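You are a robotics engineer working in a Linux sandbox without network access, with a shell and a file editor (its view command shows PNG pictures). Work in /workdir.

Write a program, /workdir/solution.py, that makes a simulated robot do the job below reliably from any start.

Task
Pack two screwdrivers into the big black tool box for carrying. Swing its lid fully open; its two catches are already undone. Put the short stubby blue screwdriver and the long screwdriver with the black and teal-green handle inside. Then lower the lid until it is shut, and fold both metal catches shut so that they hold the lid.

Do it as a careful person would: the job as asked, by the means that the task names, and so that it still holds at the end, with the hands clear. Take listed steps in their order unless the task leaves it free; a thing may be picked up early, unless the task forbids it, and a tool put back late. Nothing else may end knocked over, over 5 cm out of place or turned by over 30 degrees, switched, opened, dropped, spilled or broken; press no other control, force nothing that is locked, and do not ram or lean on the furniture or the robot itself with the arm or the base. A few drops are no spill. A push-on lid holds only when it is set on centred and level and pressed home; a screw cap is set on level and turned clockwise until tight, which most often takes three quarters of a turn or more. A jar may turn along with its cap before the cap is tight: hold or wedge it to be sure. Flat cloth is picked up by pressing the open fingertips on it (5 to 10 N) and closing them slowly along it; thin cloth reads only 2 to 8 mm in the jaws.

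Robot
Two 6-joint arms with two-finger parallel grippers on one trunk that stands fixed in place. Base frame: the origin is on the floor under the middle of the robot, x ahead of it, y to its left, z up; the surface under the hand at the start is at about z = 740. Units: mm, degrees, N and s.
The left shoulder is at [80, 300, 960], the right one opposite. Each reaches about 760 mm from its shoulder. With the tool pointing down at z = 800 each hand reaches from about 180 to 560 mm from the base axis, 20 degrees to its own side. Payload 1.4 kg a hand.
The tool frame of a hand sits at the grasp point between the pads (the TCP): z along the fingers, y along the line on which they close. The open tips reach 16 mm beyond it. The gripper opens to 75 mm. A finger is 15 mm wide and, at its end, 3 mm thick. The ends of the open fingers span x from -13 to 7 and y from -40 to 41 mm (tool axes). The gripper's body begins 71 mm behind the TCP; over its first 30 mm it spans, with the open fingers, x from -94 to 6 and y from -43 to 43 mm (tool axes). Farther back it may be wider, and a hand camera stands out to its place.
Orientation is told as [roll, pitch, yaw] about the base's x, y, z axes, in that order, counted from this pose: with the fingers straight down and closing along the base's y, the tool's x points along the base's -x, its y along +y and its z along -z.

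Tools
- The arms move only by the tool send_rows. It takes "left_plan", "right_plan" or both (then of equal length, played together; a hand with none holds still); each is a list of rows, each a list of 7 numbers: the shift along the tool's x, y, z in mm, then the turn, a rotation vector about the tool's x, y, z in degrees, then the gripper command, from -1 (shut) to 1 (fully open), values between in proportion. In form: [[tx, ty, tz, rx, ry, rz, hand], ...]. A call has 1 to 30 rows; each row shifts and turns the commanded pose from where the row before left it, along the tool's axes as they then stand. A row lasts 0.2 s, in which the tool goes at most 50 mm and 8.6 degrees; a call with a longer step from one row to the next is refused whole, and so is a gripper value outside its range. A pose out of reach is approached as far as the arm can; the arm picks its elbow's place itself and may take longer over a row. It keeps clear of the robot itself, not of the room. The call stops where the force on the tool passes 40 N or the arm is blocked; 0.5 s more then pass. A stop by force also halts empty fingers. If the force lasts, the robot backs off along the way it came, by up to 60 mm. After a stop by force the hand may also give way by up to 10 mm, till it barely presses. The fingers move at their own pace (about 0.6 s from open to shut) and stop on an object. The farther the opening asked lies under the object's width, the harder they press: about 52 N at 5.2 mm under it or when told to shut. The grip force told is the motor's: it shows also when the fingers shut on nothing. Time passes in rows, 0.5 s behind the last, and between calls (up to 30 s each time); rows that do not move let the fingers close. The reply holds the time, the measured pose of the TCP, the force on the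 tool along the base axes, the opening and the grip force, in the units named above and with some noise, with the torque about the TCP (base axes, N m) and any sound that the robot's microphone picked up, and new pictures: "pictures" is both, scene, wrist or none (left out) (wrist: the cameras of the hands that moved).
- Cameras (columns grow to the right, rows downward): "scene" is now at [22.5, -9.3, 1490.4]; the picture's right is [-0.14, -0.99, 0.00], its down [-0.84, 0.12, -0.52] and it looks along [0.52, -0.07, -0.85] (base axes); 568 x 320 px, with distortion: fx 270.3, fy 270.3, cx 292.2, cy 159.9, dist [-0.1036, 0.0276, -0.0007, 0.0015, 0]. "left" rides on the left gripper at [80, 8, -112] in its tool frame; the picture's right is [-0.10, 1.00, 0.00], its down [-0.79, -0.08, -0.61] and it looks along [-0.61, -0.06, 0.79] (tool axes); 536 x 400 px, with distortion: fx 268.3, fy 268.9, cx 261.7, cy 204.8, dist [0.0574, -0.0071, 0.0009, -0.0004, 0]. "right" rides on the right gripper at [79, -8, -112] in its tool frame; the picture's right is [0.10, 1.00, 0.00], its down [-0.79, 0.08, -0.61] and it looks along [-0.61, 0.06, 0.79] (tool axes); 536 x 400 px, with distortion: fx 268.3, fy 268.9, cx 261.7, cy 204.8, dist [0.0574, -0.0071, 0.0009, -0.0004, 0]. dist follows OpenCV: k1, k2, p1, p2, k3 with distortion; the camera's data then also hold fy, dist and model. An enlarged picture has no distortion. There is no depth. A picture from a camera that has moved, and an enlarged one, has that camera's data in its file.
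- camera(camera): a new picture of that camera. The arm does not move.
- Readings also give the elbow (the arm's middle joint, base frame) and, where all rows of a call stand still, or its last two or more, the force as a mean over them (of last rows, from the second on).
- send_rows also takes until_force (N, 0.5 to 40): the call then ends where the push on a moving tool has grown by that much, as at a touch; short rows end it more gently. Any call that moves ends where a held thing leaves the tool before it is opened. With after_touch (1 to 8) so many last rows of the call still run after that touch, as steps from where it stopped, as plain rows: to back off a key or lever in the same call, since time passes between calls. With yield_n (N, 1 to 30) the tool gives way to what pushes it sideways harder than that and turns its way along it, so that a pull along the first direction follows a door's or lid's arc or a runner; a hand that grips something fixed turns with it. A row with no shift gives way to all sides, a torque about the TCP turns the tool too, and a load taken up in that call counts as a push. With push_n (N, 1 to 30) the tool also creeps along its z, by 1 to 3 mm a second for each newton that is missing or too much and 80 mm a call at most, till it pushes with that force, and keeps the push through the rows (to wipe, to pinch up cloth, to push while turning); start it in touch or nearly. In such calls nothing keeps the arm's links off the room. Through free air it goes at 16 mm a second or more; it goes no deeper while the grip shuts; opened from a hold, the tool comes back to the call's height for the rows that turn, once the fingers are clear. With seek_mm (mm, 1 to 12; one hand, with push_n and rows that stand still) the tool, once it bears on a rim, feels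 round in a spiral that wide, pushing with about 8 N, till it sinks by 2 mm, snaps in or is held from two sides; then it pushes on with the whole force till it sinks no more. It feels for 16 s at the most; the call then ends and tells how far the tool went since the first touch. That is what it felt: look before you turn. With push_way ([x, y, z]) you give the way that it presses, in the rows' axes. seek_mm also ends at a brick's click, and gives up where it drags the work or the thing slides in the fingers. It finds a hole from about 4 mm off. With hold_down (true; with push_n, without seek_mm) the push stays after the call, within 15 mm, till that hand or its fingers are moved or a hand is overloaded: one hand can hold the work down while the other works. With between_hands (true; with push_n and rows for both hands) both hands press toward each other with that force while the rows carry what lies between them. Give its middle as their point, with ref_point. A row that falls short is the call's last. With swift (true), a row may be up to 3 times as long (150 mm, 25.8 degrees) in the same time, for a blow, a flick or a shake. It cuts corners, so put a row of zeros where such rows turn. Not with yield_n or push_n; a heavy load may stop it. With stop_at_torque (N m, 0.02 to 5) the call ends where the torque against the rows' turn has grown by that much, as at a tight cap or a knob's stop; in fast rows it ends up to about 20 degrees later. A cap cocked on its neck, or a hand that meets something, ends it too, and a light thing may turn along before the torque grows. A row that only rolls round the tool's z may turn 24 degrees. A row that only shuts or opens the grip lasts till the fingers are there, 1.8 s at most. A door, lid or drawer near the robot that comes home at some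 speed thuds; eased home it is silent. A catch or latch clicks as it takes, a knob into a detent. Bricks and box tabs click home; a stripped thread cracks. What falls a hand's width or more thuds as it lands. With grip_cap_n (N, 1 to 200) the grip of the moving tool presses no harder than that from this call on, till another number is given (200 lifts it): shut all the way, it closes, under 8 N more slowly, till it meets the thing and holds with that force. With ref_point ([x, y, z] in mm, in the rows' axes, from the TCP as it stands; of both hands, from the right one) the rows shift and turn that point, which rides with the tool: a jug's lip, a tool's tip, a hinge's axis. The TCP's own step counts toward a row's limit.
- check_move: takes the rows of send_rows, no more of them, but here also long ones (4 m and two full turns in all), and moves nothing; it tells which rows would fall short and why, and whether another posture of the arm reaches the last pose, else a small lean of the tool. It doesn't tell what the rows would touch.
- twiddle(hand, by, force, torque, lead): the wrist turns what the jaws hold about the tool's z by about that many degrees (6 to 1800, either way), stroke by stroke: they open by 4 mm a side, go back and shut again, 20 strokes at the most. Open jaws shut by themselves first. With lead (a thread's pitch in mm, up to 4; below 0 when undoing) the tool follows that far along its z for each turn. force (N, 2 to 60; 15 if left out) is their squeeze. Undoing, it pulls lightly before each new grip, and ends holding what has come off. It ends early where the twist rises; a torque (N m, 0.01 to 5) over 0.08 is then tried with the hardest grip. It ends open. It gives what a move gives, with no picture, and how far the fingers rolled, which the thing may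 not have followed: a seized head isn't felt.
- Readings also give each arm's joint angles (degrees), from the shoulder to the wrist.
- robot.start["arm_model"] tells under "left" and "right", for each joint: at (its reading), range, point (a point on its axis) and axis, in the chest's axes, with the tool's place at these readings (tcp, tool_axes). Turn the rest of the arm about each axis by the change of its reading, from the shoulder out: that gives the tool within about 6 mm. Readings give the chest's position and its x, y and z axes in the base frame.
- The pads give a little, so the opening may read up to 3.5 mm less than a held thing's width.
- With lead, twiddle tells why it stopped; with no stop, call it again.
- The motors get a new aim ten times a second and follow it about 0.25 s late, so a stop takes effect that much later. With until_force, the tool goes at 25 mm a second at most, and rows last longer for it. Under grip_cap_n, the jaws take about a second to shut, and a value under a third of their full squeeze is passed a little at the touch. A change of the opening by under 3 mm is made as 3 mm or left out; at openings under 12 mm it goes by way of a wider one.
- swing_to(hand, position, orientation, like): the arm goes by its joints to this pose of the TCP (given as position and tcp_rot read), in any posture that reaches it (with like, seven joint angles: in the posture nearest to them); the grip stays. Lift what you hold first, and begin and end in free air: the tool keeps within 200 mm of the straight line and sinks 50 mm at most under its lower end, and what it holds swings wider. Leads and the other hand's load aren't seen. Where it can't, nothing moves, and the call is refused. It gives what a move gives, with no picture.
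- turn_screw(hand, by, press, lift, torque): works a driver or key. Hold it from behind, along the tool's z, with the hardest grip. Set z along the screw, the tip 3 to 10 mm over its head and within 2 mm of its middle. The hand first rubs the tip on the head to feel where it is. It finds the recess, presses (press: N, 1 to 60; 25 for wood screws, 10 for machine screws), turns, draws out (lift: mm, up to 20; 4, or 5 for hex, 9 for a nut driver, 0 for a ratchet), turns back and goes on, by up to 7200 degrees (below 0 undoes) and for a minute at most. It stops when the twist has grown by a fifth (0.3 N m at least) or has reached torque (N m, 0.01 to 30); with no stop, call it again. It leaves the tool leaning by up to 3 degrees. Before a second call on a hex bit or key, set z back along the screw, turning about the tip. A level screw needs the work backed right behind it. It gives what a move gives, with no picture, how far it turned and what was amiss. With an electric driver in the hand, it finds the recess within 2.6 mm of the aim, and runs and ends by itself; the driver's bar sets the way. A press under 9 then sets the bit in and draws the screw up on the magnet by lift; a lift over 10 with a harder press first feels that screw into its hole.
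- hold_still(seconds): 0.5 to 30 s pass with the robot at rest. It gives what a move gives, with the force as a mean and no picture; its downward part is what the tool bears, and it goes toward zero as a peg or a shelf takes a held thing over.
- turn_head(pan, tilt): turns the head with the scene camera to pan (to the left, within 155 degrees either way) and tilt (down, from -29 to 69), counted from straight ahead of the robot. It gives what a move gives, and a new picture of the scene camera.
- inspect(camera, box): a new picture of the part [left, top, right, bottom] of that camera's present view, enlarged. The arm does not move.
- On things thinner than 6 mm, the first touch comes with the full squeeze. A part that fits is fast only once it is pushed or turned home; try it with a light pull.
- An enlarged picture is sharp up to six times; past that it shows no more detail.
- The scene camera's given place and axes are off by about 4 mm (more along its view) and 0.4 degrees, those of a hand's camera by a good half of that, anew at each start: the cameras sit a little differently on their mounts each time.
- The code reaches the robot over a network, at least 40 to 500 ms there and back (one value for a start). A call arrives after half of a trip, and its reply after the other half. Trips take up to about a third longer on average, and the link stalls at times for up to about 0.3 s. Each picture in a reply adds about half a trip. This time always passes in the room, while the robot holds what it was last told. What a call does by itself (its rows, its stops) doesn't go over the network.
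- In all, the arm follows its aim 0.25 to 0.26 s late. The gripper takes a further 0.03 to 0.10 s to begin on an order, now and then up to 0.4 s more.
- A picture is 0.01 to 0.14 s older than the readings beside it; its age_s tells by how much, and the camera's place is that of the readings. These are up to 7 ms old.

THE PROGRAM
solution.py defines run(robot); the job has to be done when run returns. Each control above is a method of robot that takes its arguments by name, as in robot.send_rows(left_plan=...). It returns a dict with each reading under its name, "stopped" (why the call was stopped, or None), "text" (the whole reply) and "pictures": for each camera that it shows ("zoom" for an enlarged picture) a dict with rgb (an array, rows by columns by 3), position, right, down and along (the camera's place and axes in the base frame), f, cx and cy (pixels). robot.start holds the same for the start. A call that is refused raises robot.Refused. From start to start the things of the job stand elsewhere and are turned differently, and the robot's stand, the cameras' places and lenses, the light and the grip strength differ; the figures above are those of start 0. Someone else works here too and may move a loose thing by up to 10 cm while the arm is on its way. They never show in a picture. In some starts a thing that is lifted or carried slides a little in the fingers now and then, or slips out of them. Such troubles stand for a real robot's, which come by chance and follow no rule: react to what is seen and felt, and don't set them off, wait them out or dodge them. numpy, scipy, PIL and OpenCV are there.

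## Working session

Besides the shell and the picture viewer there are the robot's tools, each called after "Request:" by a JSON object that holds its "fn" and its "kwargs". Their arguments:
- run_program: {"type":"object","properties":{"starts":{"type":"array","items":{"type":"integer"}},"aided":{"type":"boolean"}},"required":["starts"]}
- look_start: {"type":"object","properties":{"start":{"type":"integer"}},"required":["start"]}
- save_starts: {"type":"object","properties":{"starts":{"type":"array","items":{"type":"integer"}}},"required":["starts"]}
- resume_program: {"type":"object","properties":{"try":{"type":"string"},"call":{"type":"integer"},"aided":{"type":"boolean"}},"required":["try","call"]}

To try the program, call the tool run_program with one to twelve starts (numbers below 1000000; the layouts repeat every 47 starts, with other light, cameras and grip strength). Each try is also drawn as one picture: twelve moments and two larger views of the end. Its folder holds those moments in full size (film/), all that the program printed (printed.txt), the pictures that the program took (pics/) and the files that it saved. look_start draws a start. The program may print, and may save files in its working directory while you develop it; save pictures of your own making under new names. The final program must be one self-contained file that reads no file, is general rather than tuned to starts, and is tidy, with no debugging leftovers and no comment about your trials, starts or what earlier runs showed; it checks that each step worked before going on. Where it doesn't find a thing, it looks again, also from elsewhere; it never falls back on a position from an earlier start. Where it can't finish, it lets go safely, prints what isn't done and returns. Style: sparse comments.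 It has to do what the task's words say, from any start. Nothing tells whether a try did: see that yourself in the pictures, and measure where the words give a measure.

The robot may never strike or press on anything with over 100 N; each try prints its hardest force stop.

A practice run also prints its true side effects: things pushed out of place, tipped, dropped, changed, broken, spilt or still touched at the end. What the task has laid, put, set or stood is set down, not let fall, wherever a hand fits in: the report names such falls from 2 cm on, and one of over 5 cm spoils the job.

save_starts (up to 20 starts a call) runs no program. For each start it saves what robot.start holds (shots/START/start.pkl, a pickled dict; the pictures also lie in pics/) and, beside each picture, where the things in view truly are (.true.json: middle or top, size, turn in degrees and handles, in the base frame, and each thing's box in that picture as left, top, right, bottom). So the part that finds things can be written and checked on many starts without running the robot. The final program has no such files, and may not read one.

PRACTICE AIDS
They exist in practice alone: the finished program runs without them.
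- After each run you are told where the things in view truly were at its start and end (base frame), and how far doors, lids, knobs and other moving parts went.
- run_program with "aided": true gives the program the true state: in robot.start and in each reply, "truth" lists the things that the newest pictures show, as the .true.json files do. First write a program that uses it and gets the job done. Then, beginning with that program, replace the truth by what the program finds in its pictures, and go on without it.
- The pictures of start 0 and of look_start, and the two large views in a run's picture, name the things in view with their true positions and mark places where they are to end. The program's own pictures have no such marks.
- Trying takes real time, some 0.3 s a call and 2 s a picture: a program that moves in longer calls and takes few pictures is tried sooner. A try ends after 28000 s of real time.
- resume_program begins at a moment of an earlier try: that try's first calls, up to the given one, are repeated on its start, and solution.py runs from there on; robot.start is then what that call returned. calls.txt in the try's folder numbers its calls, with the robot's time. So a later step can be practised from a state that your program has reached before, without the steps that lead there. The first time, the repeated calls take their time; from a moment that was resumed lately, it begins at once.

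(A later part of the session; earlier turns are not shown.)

```bash
cd /workdir; ls; wc -l src/*.py dev*.py; cat src/a_base.py src/b_model.py
```

```text
cat1.py
dbg.py
deveyes.py
devtrace.py
ed.py
lg.sh
lib0.py
lib1.py
mk.sh
mont.py
off.py
pics
res.sh
runs
shots
solution.py
src
start0
stiff.py
t1.py
t2.py
t3.py
t4.py
t5.py
t6.py
t7.py
t8.py
t9.py
tab.py
v
x.py
   68 src/a_base.py
  236 src/b_model.py
  150 src/c_arm.py
  154 src/d_plan.py
  373 src/f_job.py
   30 deveyes.py
   31 devtrace.py
 1042 total
"""Packs two screwdrivers into the tool box, shuts its lid and folds its catches."""
import re
from contextlib import suppress

import cv2
import numpy as np
from scipy import ndimage
from scipy.optimize import least_squares
from scipy.spatial.transform import Rotation

TABLE = 740.0
UP = np.array([0.0, 0.0, 1.0])
DOWN = np.diag([-1.0, 1.0, -1.0])


class Trouble(Exception):
    pass


def unit(v):
    v = np.asarray(v, float)
    return v / np.linalg.norm(v, axis=-1, keepdims=True)


def norm(v):
    return float(np.linalg.norm(v))


def turn(axis, degrees):
    t, cross = np.radians(degrees)[..., None, None], np.cross(np.eye(3), axis)
    return np.eye(3) + np.sin(t) * cross + (1 - np.cos(t)) * (cross @ cross)


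def rotvec(R):
    return Rotation.from_matrix(R).as_rotvec(degrees=True)


def from_rotvec(v):
    return Rotation.from_rotvec(v, degrees=True).as_matrix()


def heading(degrees):
    t = np.radians(degrees)
    return np.stack([np.cos(t), np.sin(t), np.zeros_like(t)], -1)


def posed(yaw, pitch, roll):
    """Frames whose x has this heading and climb, rolled about it."""
    return turn(UP, yaw) @ turn([0, -1, 0], pitch) @ turn([1, 0, 0], roll)


def straddle(yaw, tilt, lean):
    """Tool frames closing across a level line, tilted to point along it and leaned about it."""
    return posed(yaw, 0, lean) @ posed(0, tilt, 0) @ DOWN


def search(cost, *ranges, samples=3000, rounds=8):
    """The values within the ranges that cost least, and that cost. cost takes one array per range."""
    low, high = np.array(ranges, float).T
    rng = np.random.default_rng(0)
    values, best, least = low + (high - low) * rng.random((samples, len(low))), np.zeros((0, len(low))), []
    for k in range(rounds):
        least = np.r_[least, cost(*values.T)]
        order = np.argsort(least)[:30 - 3 * k]
        best, least = np.r_[best, values][order], least[order]
        values = best[rng.integers(len(best), size=400)]
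        values = np.clip(values + rng.normal(size=values.shape) * (high - low) * 0.12 * 0.65 ** k, low, high)
    return best[0], least[0]

# ---------------------------------------------------------------- shapes

class Block:
    """An oriented box-shaped obstacle."""

    def __init__(self, name, origin, axes, low, high):
        low, high = np.array(low, float), np.array(high, float)
        self.name, self.axes, self.half = name, axes, (high - low) / 2
        self.centre = origin + axes @ ((low + high) / 2)

    def distance(self, points):
        d = np.abs((points - self.centre) @ self.axes) - self.half
        out = np.maximum(d, 0)
        return np.sqrt(np.einsum("...i,...i", out, out)) + np.minimum(d.max(-1), 0)


class Box:
    """The tool box. Its coordinates: along it away from the robot, toward its catches, up."""
    HALF_LENGTH, HALF_WIDTH, RIM, TOP, FLOOR, WALL = 200.0, 100.0, 123.0, 160.0, 4.0, 4.0
    HINGE = np.array([0.0, -102.0, 124.0])
    BAR, BAR_HALF = 185.0, 65.0
    OPEN, LID_WEIGHT = 105.0, 5.3
    CATCHES, CATCH_HALF, CATCH_FACE, CATCH_OPEN = (-110.0, 110.0), 20.0, 113.0, 60.0
    CATCH_PIVOT = np.array([0.0, 101.0, 89.0])

    def __init__(self, x, y, yaw, side, lid=0.0):
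        self.x, self.y, self.yaw, self.side, self.lid = x, y, yaw, side, lid
        self.origin = np.array([x, y, TABLE])
        self.along = heading(yaw)
        self.front = side * heading(yaw + 90)
        self.axes = np.c_[self.along, self.front, UP]

    def with_lid(self, lid):
        return Box(self.x, self.y, self.yaw, self.side, lid)

    def shifted(self, shift):
        return Box(self.x + shift[0], self.y + shift[1], self.yaw, self.side, self.lid)

    def holds(self, point):
        return bool((np.abs(self.local(point))[:2] < [self.HALF_LENGTH, self.HALF_WIDTH]).all())

    def at(self, local):
        return self.origin + np.asarray(local, float) @ self.axes.T

    def local(self, points):
        return (np.asarray(points, float) - self.origin) @ self.axes

    def hinged(self, pivot, angle):
        R = turn([1, 0, 0], angle)
        return self.at(pivot - R @ pivot), self.axes @ R

    def on_lid(self, local, lid=None):
        origin, axes = self.hinged(self.HINGE, self.lid if lid is None else lid)
        return origin + np.asarray(local, float) @ axes.T

    def lifting_force(self, lid):
        """A force on the bar that bears the lid's weight and drags the box little."""
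        around = np.radians(31 + lid)
        along = self.LID_WEIGHT * 0.86 * np.cos(np.radians(12 + lid))
        out = 0.7 * along * np.sin(2 * around)
        c, s = np.cos(around), np.sin(around)
        return self.axes @ [0, out * c - along * s, out * s + along * c]

    def blocks(self, catches=(60.0, 60.0)):
        a, b, w, rim = self.HALF_LENGTH, self.HALF_WIDTH, self.WALL + 1, self.RIM
        body, lid = (self.origin, self.axes), self.hinged(self.HINGE, self.lid)
        parts = [Block("lid", *lid, [-a, -b, rim], [a, b, self.TOP]),
                 Block("bar", *lid, [-self.BAR_HALF - 7, -7, self.TOP], [self.BAR_HALF + 7, 7, self.BAR + 7]),
                 Block("lip", *lid, [-40, b, rim], [40, b + 18, rim + 10]),
                 Block("body", *body, [-a, b - w, 0], [a, b, rim]),
                 Block("body", *body, [-a, -b - 4, 0], [a, w - b, rim]),
                 Block("body", *body, [-a, -b, 0], [w - a, b, rim]),
                 Block("body", *body, [a - w, -b, 0], [a, b, rim])]
        for k, (u, angle) in enumerate(zip(self.CATCHES, catches)):
            parts.append(Block(f"catch{k}", *self.hinged(self.CATCH_PIVOT, -angle),
                               [u - self.CATCH_HALF, 99, 86], [u + self.CATCH_HALF, 114, 146]))
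        return parts


class Driver:
    """A screwdriver. Its outline is (place along it from the middle of its handle, radius)."""

    def __init__(self, origin, axes):
        self.origin, self.axes = np.asarray(origin, float), axes
        self.yaw = np.degrees(np.arctan2(axes[1, 0], axes[0, 0]))

    @classmethod
    def balls(cls, origin, axes):
        place, radius = np.array(cls.OUTLINE, float).T
        centres = origin[..., None, :] + place[:, None] * axes[..., None, :, 0]
        return np.concatenate([centres, np.broadcast_to(radius[:, None], centres.shape[:-1] + (1,))], -1)

    def shifted(self, shift):
        return type(self)(self.origin + shift, self.axes)

    def hold(self, p, R):
        """A hand's pose in this screwdriver's frame."""
        return self.axes.T @ (p - self.origin), self.axes.T @ R

    def footprint(self):
        """Points of the table under it, and where the fingertips come down beside it."""
        spots = [(place, side * radius) for place, radius in self.OUTLINE for side in (-1, 0, 1)]
        spots += [(place, side * 26) for place in self.GRASPS for side in (-1, 1)]
        return (self.origin + np.array(spots) @ self.axes[:, :2].T) * [1, 1, 0] + TABLE * UP

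    def block(self, half):
        return Block("driver", self.origin, self.axes, [self.ENDS[0], -half, -half], [self.ENDS[1], half, half])


class Stubby(Driver):
    NAME = "stubby screwdriver"
    ENDS, RADIUS = (-24.0, 24.0), 15.0
    OUTLINE = [(-11, 15), (0, 15), (11, 14), (35, 4), (53, 3)]
    GRASPS, SKEW, PITCH, TURN = (0.0,), 28.0, (-30.0, 40.0), 60.0


class Long(Driver):
    NAME = "long screwdriver"
    ENDS, RADIUS = (-67.0, 78.0), 16.0
    OUTLINE = [(-53, 15), (-30, 16), (0, 16), (30, 14), (63, 17), (105, 4), (140, 4), (175, 4), (204, 3)]
    GRASPS, SKEW, PITCH, TURN = (-36.0, 0.0), 4.0, (-5.0, 5.0), 40.0


def hand_balls(opening):
    """The hand as balls (x, y, z, radius) in the tool frame; the first 12 are the fingertips."""
    tips = [(x, 2, z, 2) for x, z in [(4, 13), (-9, 13), (4, 0), (-14, 0)]] + [(2, 4, -13, 4), (-23, 4, -13, 4)]
    shanks = [(-1, 7, -28, 7), (-18, 7, -28, 7), (-35, 6, -28, 6), (-3, 10, -45, 10), (-25, 10, -45, 10),
              (-48, 10, -47, 10)] + [(x, 16, -68, 14) for x in (-7, -32, -57, -82)]
    fingers = [(x, s * (opening / 2 + y), z, r) for x, y, z, r in tips + shanks for s in (-1, 1)]
    body = [(x, y, -86, 16) for x in (-8, -32, -56, -80) for y in (-31, 0, 31)]
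    motor = [(-44, 0, -115, 31), (-44, 0, -140, 31), (-82, 0, -110, 19)]
    camera = [(x, 0, -123, 12) for x in (0, 20, 40, 60)] + [(86, 0, -121, 24)]
    return np.array(fingers + body + motor + camera, float)


TIPS, FINGERS = 12, 32
TIP = np.array([-2.0, 0.0, 14.0])


class Kinematics:
    """Closed-form model of one arm; works on stacks of poses."""
    STIFFNESS = np.array([80.0, 80.0, 80.0, 10.0, 12.0, 12.0])
    FRICTION = np.array([0.2, 0.7, 0.5, 0.3, 0.4, 0.3])
    DROOP = 9.0 * UP  # the hand hangs this much lower than its motors tell

    def __init__(self, start, side):
        model = start["arm_model"][side]
        chest = np.array(start["chest position"])
        point, axis, at = np.array(model["point"]), np.array(model["axis"]), model["at"]
        self.base = chest + [point[0][0], point[0][1], point[1][2]] - self.DROOP
        self.offset = norm(point[1][:2] - point[0][:2])
        self.upper, self.fore = norm(point[3] - point[1]), norm(point[4] - point[3])
        bend = np.degrees(np.arccos(unit(point[3] - point[1]) @ unit(point[4] - point[3])))
        self.straight = at[3] - bend
        wrist = point[6] + axis[6] * ((point[5] - point[6]) @ axis[6])
        self.link = norm(wrist - point[4])
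        self.wrist = np.array(model["tool_axes"]) @ (wrist - model["tcp"])
        limits = np.array(model["range"], float)[[0, 1, 3, 4, 5, 6]]
        limits[0] = -90, 90
        limits[2, 0] = self.straight
        limits[4] -= limits[4].mean()
        self.low, self.high = limits.T

    def inverse(self, p, R):
        """Joint angles, and the room in degrees to the nearest limit (negative if out of reach)."""
        w = p + R @ self.wrist - self.base
        pan = np.degrees(np.arctan2(w[..., 1], w[..., 0]))
        M = turn(UP, -pan) @ R @ DOWN
        pitch = np.arctan2(M[..., 0, 2], M[..., 2, 2])
        yaw = -np.arcsin(np.clip(M[..., 1, 2], -1, 1))
        roll = -np.arctan2(M[..., 1, 0], M[..., 1, 1])
        r = np.hypot(w[..., 0], w[..., 1]) - self.offset + self.link * np.sin(pitch)
        h = w[..., 2] + self.link * np.cos(pitch)
        c = (r * r + h * h - self.upper ** 2 - self.fore ** 2) / (2 * self.upper * self.fore)
        bend = np.arccos(np.clip(c, -1, 1))
        lift = np.arctan2(r, h) - np.arctan2(self.fore * np.sin(bend), self.upper + self.fore * np.cos(bend))
        lift, elbow = np.degrees(lift), np.degrees(bend) + self.straight
        q = np.stack([pan, lift, elbow, 180 + np.degrees(pitch) - lift - elbow,
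                      np.degrees(yaw), np.degrees(roll)], -1)
        return q, self.room(q) - 200 * np.maximum(c - 1, 0)

    def room(self, q):
        room = np.minimum(q - self.low, self.high - q)
        room[..., 2] = np.minimum(room[..., 2], 0.01 * (q[..., 2] - self.straight) ** 2)
        room[..., 4] -= 18
        return room.min(-1)

    def forward(self, q):
        """The tool's place and axes, and balls (x, y, z, radius) that cover the links."""
        pan, lift, elbow, pitch, yaw, roll = np.moveaxis(np.asarray(q, float), -1, 0)
        out = heading(pan)

        def way(degrees):
            t = np.radians(degrees)[..., None]
            return out * np.sin(t) + UP * np.cos(t)

        total = lift + elbow + pitch
        shoulder = self.base + self.offset * out
        joint3 = shoulder + self.upper * way(lift)
        joint4 = joint3 + self.fore * way(lift + elbow - self.straight)
        wrist = joint4 + self.link * way(total)
        R = turn(UP, pan) @ turn([0, 1, 0], total - 180) @ turn([1, 0, 0], yaw) @ DOWN @ turn(UP, roll)
        back, lateral = way(total - 90), heading(pan + 90)
        links = [(wrist, 36), (wrist + 40 * back, 36), (wrist - 25 * back, 30), ((wrist + joint4) / 2, 40),
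                 (joint4 + 15 * lateral, 34), (joint4 - 15 * lateral, 34), ((shoulder + joint3) / 2, 45)]
        links += [(joint4 + t * (joint3 - joint4), 38 + 14 * t) for t in (0.15, 0.3, 0.5, 0.75, 1)]
        balls = np.stack([np.concatenate([c, np.full(c.shape[:-1] + (1,), r)], -1) for c, r in links], -2)
        return wrist - R @ self.wrist, R, balls

    def give(self, q, point, force):
        """How far the soft joints yield, standing at q, when a tool point presses with this force."""
        p, R, _ = self.forward(q[..., None, :] + np.r_[np.zeros((1, 6)), 0.01 * np.eye(6)])
        places = (p + R @ point) / 1000
        torque = ((places[..., 1:, :] - places[..., :1, :]) * force[..., None, :]).sum(-1) / np.radians(0.01)
        return np.degrees(torque / self.STIFFNESS)

    def command(self, q):
        return self.forward(np.clip(q, self.low + [1, 1, 10, 1, 1, 1], self.high - 1))[:2]

    def balls(self, q, shape):
        p, R, links = self.forward(q)
        centres = p[..., None, :] + shape[:, :3] @ np.swapaxes(R, -1, -2)
        radii = np.broadcast_to(shape[:, 3:], centres.shape[:-1] + (1,))
        return np.concatenate([np.concatenate([centres, radii], -1), links], -2)


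def gaps(balls, blocks, spare=None):
    """Least distance of the balls to the blocks; spare names blocks that the first so many may touch."""
    least = np.full(balls.shape[:-2], 1e3)
    for block in blocks:
        part = balls[..., (spare or {}).get(block.name, 0):, :]
        if part.shape[-2]:
            least = np.minimum(least, (block.distance(part[..., :3]) - part[..., 3]).min(-1))
    return least
```

```bash
cd /workdir; cat src/c_arm.py src/d_plan.py
```

```text
# ---------------------------------------------------------------- motion

LEVER = np.radians([550, 550, 400, 280, 220, 130])


def joint_line(a, b, step):
    return np.linspace(a, b, 2 + int(norm((b - a) * LEVER) / step))


def find_path(kin, start, goal, free):
    """A path through joint space from two trees grown toward each other, then shortened."""
    def clear(a, b):
        return free(joint_line(a, b, 12)).all()

    if clear(start, goal):
        return [start, goal]
    rng = np.random.default_rng(0)
    trees = [[[start]], [[goal]]]

    def grow(tree, toward, most):
        branch = min(tree, key=lambda path: norm((path[-1] - toward) * LEVER))
        line = joint_line(branch[-1], toward, 12)[1:]
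        good = np.append(free(line[:most]), False).argmin()
        if good:
            tree.append(branch + [line[good - 1]])
        return good, good == len(line)

    for k in range(1500):
        mine, other = trees[k % 2], trees[1 - k % 2]
        sample = start + rng.random() * (goal - start) + rng.normal(size=6) * [12, 25, 30, 30, 20, 30]
        if grow(mine, np.clip(sample, kin.low, kin.high), 12)[0] and grow(other, mine[-1][-1], None)[1]:
            path = trees[0][-1] + trees[1][-1][::-1]
            break
    else:
        return None
    for _ in range(2):
        points = np.concatenate([joint_line(a, b, 40) for a, b in zip(path, path[1:])])
        path, i = [points[0]], 0
        while i < len(points) - 1:
            i = next((j for j in range(len(points) - 1, i + 1, -1) if clear(points[i], points[j])), i + 1)
            path.append(points[i])
        path = path[::-1]
    return path


class Arm:
    def __init__(self, robot, side):
        self.robot, self.side = robot, side
        self.kin = Kinematics(robot.start, side)
        self.opening, self.load, self.clicks = 75.0, np.zeros((0, 4)), 0
        self.read(robot.start)
        self.aim = self.home = self.p, self.R

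    def read(self, reply):
        self.reply = reply
        self.p = np.array(reply[self.side + "_position"], float) - self.kin.DROOP
        self.R = Rotation.from_euler("xyz", reply[self.side + "_tcp_rot"], degrees=True).as_matrix() @ DOWN
        self.width = reply[self.side + "_grip_width"]
        self.q = self.kin.inverse(self.p, self.R)[0]

    def shape(self):
        return np.concatenate([hand_balls(self.width), self.load])

    def rows(self, poses, openings, step, spin):
        """Rows that take the command through the poses, each with the pose that it leads to."""
        rows, (p, R) = [], self.aim
        for (p1, R1), opening in zip(poses, openings):
            shift, twist = p1 - p, rotvec(R.T @ R1)
            n = max(1, int(np.ceil(max(norm(shift) / step, norm(twist) / spin))))
            for _ in range(n):
                row = [*map(float, R.T @ shift / n), *map(float, twist / n), float(opening / 37.5 - 1)]
                p, R = p + shift / n, R @ from_rotvec(twist / n)
                rows.append((row, (p, R)))
        return rows

    def send(self, rows, **options):
        """Sends the rows and notes where they leave the command. Tells whether all of them ran."""
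        reply = self.robot.send_rows(**{self.side + "_plan": [row for row, _ in rows]}, pictures="none", **options)
        self.read(reply)
        self.clicks += "click" in reply["text"]
        short = re.search(r"out of reach.*?row (\d+)", reply["text"])
        if reply["stopped"]:
            self.aim = self.p, self.R
        elif short:
            done = min(int(short.group(1)) - 1, len(rows))
            self.aim = rows[done - 1][1] if done else self.aim
        else:
            self.aim = rows[-1][1]
        trace(self, rows[-1][1])  # DEV
        return not (reply["stopped"] or short)

    def play(self, poses, step=30.0, spin=6.0, openings=None, **options):
        openings = openings or [self.opening] * len(poses)
        rows, self.opening = self.rows(poses, openings, step, spin), openings[-1]
        return all(self.send(rows[i:i + 30], **options) for i in range(0, len(rows), 30))

    def set_opening(self, opening, **options):
        self.play([self.aim] * 5, openings=[opening] * 5, **options)

    def follow(self, q, step, spin, forces=np.zeros(3)):
        """Goes through joint angles, each commanded a little beyond to make up for friction and load."""
        lead = self.kin.FRICTION * np.tanh((q - np.r_[[self.q], [self.q], q][:-2]) / 0.2)
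        lead += self.kin.give(q, np.zeros(3), np.array(forces))
        poses = list(zip(*self.kin.command(q + lead)))
        if not self.play(poses + poses[-1:], step, spin):
            raise Trouble(f"the {self.side} arm was stopped on its way")

    def glide(self, poses, **options):
        """Goes through the poses, about one a row."""
        self.follow(self.kin.inverse(*map(np.array, zip(*poses)))[0], 30.0, 6.0, **options)

    def line(self, p, R=None, step=12.0):
        twist = np.zeros(3) if R is None else rotvec(R @ self.R.T)
        n = 1 + int(max(norm(p - self.p) / step, norm(twist) / 4))
        self.glide([(self.p + (p - self.p) * t, from_rotvec(twist * t) @ self.R) for t in np.arange(1, n + 1) / n])

    def settle(self, p, R, within=4.0, tries=2):
        """Pushes the command on until the soft joints rest at the pose."""
        goal, friction = self.kin.inverse(p, R)[0], self.kin.FRICTION
        for _ in range(tries):
            if norm(p - self.p) < within and norm(rotvec(R @ self.R.T)) < within:
                break
            miss, lead = goal - self.q, self.kin.inverse(*self.aim)[0] - self.q
            way = np.sign(miss)
            lead = np.where(np.abs(miss) > 0.12, way * np.clip(lead * way, friction, 3 * friction), lead)
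            self.play([self.kin.command(goal + lead)] * 2)

    def travel(self, p, R, blocks, margin=22.0):
        goal, room = self.kin.inverse(p, R)
        if room < -2:
            raise Trouble(f"the {self.side} arm does not reach")
        start, shape = np.clip(self.q, self.kin.low + 0.5, self.kin.high - 0.5), self.shape()
        ends = np.array([start, goal])
        end_room = self.kin.room(ends) - 0.5
        end_gaps = [gaps(self.kin.balls(ends, shape), [block]) - 1 for block in blocks]

        def free(q):
            away = np.linalg.norm((q[:, None] - ends) * LEVER, axis=-1)
            balls = self.kin.balls(q, shape)
            good = self.kin.room(q) > np.minimum(6, (end_room + 0.02 * away).min(1))
            for block, end_gap in zip(blocks, end_gaps):
                good &= gaps(balls, [block]) > np.minimum(margin, (end_gap + 0.05 * away).min(1))
            return good

        path = find_path(self.kin, start, goal, free)
        if path is None:
            raise Trouble(f"no clear way for the {self.side} arm")
        q = np.concatenate([np.r_[joint_line(a, b, 30)[1:], [b]] for a, b in zip(path, path[1:])])
        self.follow(q, 40.0, 7.0)


# ---------------------------------------------------------------- choosing poses

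def slab(height):
    return Block("table", np.zeros(3), np.eye(3), [150, -1000, 0], [1300, 1000, TABLE + height])


def shortfall(gap, want=20.0):
    return np.maximum(want - gap, 0) ** 2 / want


def strain(kin, poses, opening, blocks, spare=None):
    """A cost that grows as stacks of poses near the joints' limits or come close to the blocks."""
    solved = [kin.inverse(p, R) for p, R in poses]
    room = np.min([room for _, room in solved], 0)
    cost = shortfall(room, 10) + 10 * np.maximum(2 - room, 0) + 500.0 * (room < -5)
    near = room >= -5
    balls = kin.balls(np.array([q[near] for q, _ in solved]), hand_balls(opening))
    for name in sorted({block.name for block in blocks}):
        cost[near] += shortfall(gaps(balls, [block for block in blocks if block.name == name], spare).min(0))
    return cost


def lowest(R, balls):
    return (R[..., 2, :] @ balls[:, :3].T - balls[:, 3]).min(-1)


class BarGrip:
    """How a hand holds the lid's carrying bar all along the lid's swing."""
    OPENING, HOVER = 44.0, 55.0

    def __init__(self, kin, box, fixed):
        def cost(*values):
            place, _, first, last = self.values = values
            total = 0.015 * np.abs(place) + 0.004 * first ** 2 + 0.004 * (last - box.OPEN) ** 2
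            for lid in (0.0, 25.0, 50.0, 75.0, box.OPEN):
                p, R, hover = self.pose(box, lid)
                at_rest = lid in (0, box.OPEN)
                total = total + strain(kin, [(p, R), (hover, R)][:1 + at_rest], self.OPENING if at_rest else 14,
                                       box.with_lid(lid).blocks() + fixed + [slab(55)],
                                       {"bar": FINGERS, "lid": FINGERS})
            return total

        self.values, self.cost = search(cost, (-46, 30), (10, 58), (-20, 42), (45, 115), samples=1000, rounds=6)

    def pose(self, box, lid):
        place, tilt, first, last = self.values
        p = box.on_lid(np.stack(np.broadcast_arrays(place, 0.0, box.BAR - 2), -1), lid)
        lean = box.side * (first + (last - first) * lid / box.OPEN)
        return p, straddle(box.yaw, tilt, lean), p - self.HOVER * straddle(box.yaw, 25, lean)[..., 2]


class Pick:
    """How a hand takes a lying screwdriver, and from where it comes."""
    OPENING, HOVER, TILTS = 54.0, 65.0, (18, 28, 37, 45)
    CRAMPED, HOPELESS = 22.0, 150.0

    def __init__(self, kin, driver, tilt, grasp, blocks):
        self.tilt, self.grasp = tilt, grasp
        self.back = 180.0 * (np.cos(np.radians(driver.yaw - 15)) < -0.2)

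        def cost(*values):
            skew, lean, _ = self.values = values
            p, R, hover = self.pose(driver)
            return 0.008 * skew ** 2 + 0.015 * lean ** 2 + strain(
                kin, [(p, R), (hover, R)], self.OPENING, blocks + [slab(18)], {"table": FINGERS})

        self.values, self.cost = search(cost, (-driver.SKEW, driver.SKEW), (-25, 25), (0, 2), samples=400, rounds=4)

    def pose(self, driver):
        skew, lean, steep = self.values
        R = straddle(driver.yaw + self.back + skew, self.tilt, lean)
        rise = 2 - driver.RADIUS - lowest(R, hand_balls(30)[:TIPS])
        p = driver.origin + self.grasp * driver.axes[:, 0] + np.multiply.outer(rise, UP)
        return p, R, p + self.HOVER * unit(np.multiply.outer(steep, UP) - R[..., 2])


class Put:
    """How a held screwdriver is laid on the box's floor. hold is the hand's pose in its frame."""
    OPENING = 42.0

    def __init__(self, kin, box, kind, hold, blocks):
        self.kind, self.hold = kind, hold
        back = 180.0 * (hold[1][0, 0] > 0)

        def cost(*values):
            self.values = values
            p, R, hover, (origin, axes) = self.pose(box)
            poses = [(p + t * (hover - p), R) for t in (0, 0.3, 0.65, 1)]
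            load = np.array([kind.balls(origin + q - p, axes) for q, _ in poses])
            fall = origin[:, 2] - (TABLE + box.FLOOR + kind.RADIUS)
            outside = np.maximum(np.abs(box.local(origin)[:, :2]) - [180, 80], 0).sum(1)
            return (strain(kin, poses, self.OPENING, blocks + [slab(-4)], {"table": FINGERS}) + 0.03 * fall ** 2
                    + shortfall(gaps(load, blocks).min(0)) + 0.001 * values[2] ** 2 + 20 * outside)

        self.values, self.cost = search(cost, (back - kind.TURN, back + kind.TURN), kind.PITCH, (-45, 45),
                                        (-175, 50), (-70, 70), (0, 70), samples=5000)

    def pose(self, box):
        yaw, pitch, roll, along, across, retreat = self.values
        axes = posed(box.yaw + yaw, pitch, roll)
        offset, R = axes @ self.hold[0], axes @ self.hold[1]
        low = np.minimum(lowest(axes, self.kind.balls(np.zeros(3), np.eye(3))),
                         offset[..., 2] + lowest(R, hand_balls(30)[:TIPS]))
        origin = box.at(np.stack([along, across, box.FLOOR - low], -1))
        hover = origin + offset + (box.RIM + 22) * UP - np.multiply.outer(retreat, box.along)
        return origin + offset, R, hover, (origin, axes)


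class Pinch:
    """How a hand folds a catch up with shut fingers, then squeezes it home against the lid's top."""
    OPENING, CLEAR = 75.0, 15.0
    EASY, STRAINED = 2.0, 14.0
    EFFORTS = [(65, 134), (85, 139), (110, 139), (135, 139)]  # lead of the command, last height of the tip
    FOLD = [(176, 90), (142, 84), (129, 98), (120, 111), (114, 119), (140, 150)]

    def __init__(self, kin, box, k, blocks):
        self.k = k
        spare = {"lid": FINGERS, "body": TIPS, f"catch{k}": FINGERS}

        def cost(*values):
            slope, tilt, skew, shift = self.values = values
            p, R, hover = self.pose(box)
            fold = [(place, R) for place in self.fold(box)[::2]]
            return (strain(kin, [(p, R), (hover, R)], self.OPENING, blocks, spare)
                    + 0.5 * strain(kin, fold, 0, blocks, spare)
                    + 0.01 * (slope - 38) ** 2 + 0.001 * tilt ** 2 + 0.015 * skew ** 2 + 0.03 * shift ** 2)

        self.values, self.cost = search(cost, (28, 48), (-20, 58), (-22, 22), (-12, 6), samples=1000, rounds=6)

    def axes(self, box):
        slope, tilt, skew, _ = self.values
        return posed(box.yaw, 0, -box.side * slope) @ straddle(skew, tilt, 0)

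    def tips(self, box, opening):
        """The fingertips' corners that meet the lid and the catch, in the tool frame."""
        return [np.array([7.0, way * box.side * opening / 2, 16.0]) for way in (-1, 1)]

    def pose(self, box):
        R = self.axes(box)
        on_lid, on_catch = (R @ tip @ box.axes for tip in self.tips(box, self.OPENING))
        p = box.at(np.stack([Box.CATCHES[self.k] + self.values[3] - on_catch[..., 0],
                             Box.CATCH_FACE + self.CLEAR - on_catch[..., 1], Box.TOP - on_lid[..., 2]], -1))
        return p, R, p + 32 * UP + 16 * box.front

    def fold(self, box):
        tip = self.axes(box) @ self.tips(box, 0)[0]
        along = Box.CATCHES[self.k] + self.values[3]
        return [box.at(np.stack(np.broadcast_arrays(along, *point), -1)) - tip for point in self.FOLD]

    def opening_at(self, box, height):
        """The opening at which the outer fingertip has slid up the catch to this height."""
        return (Box.TOP - height) / abs(self.axes(box)[2, 1])
```

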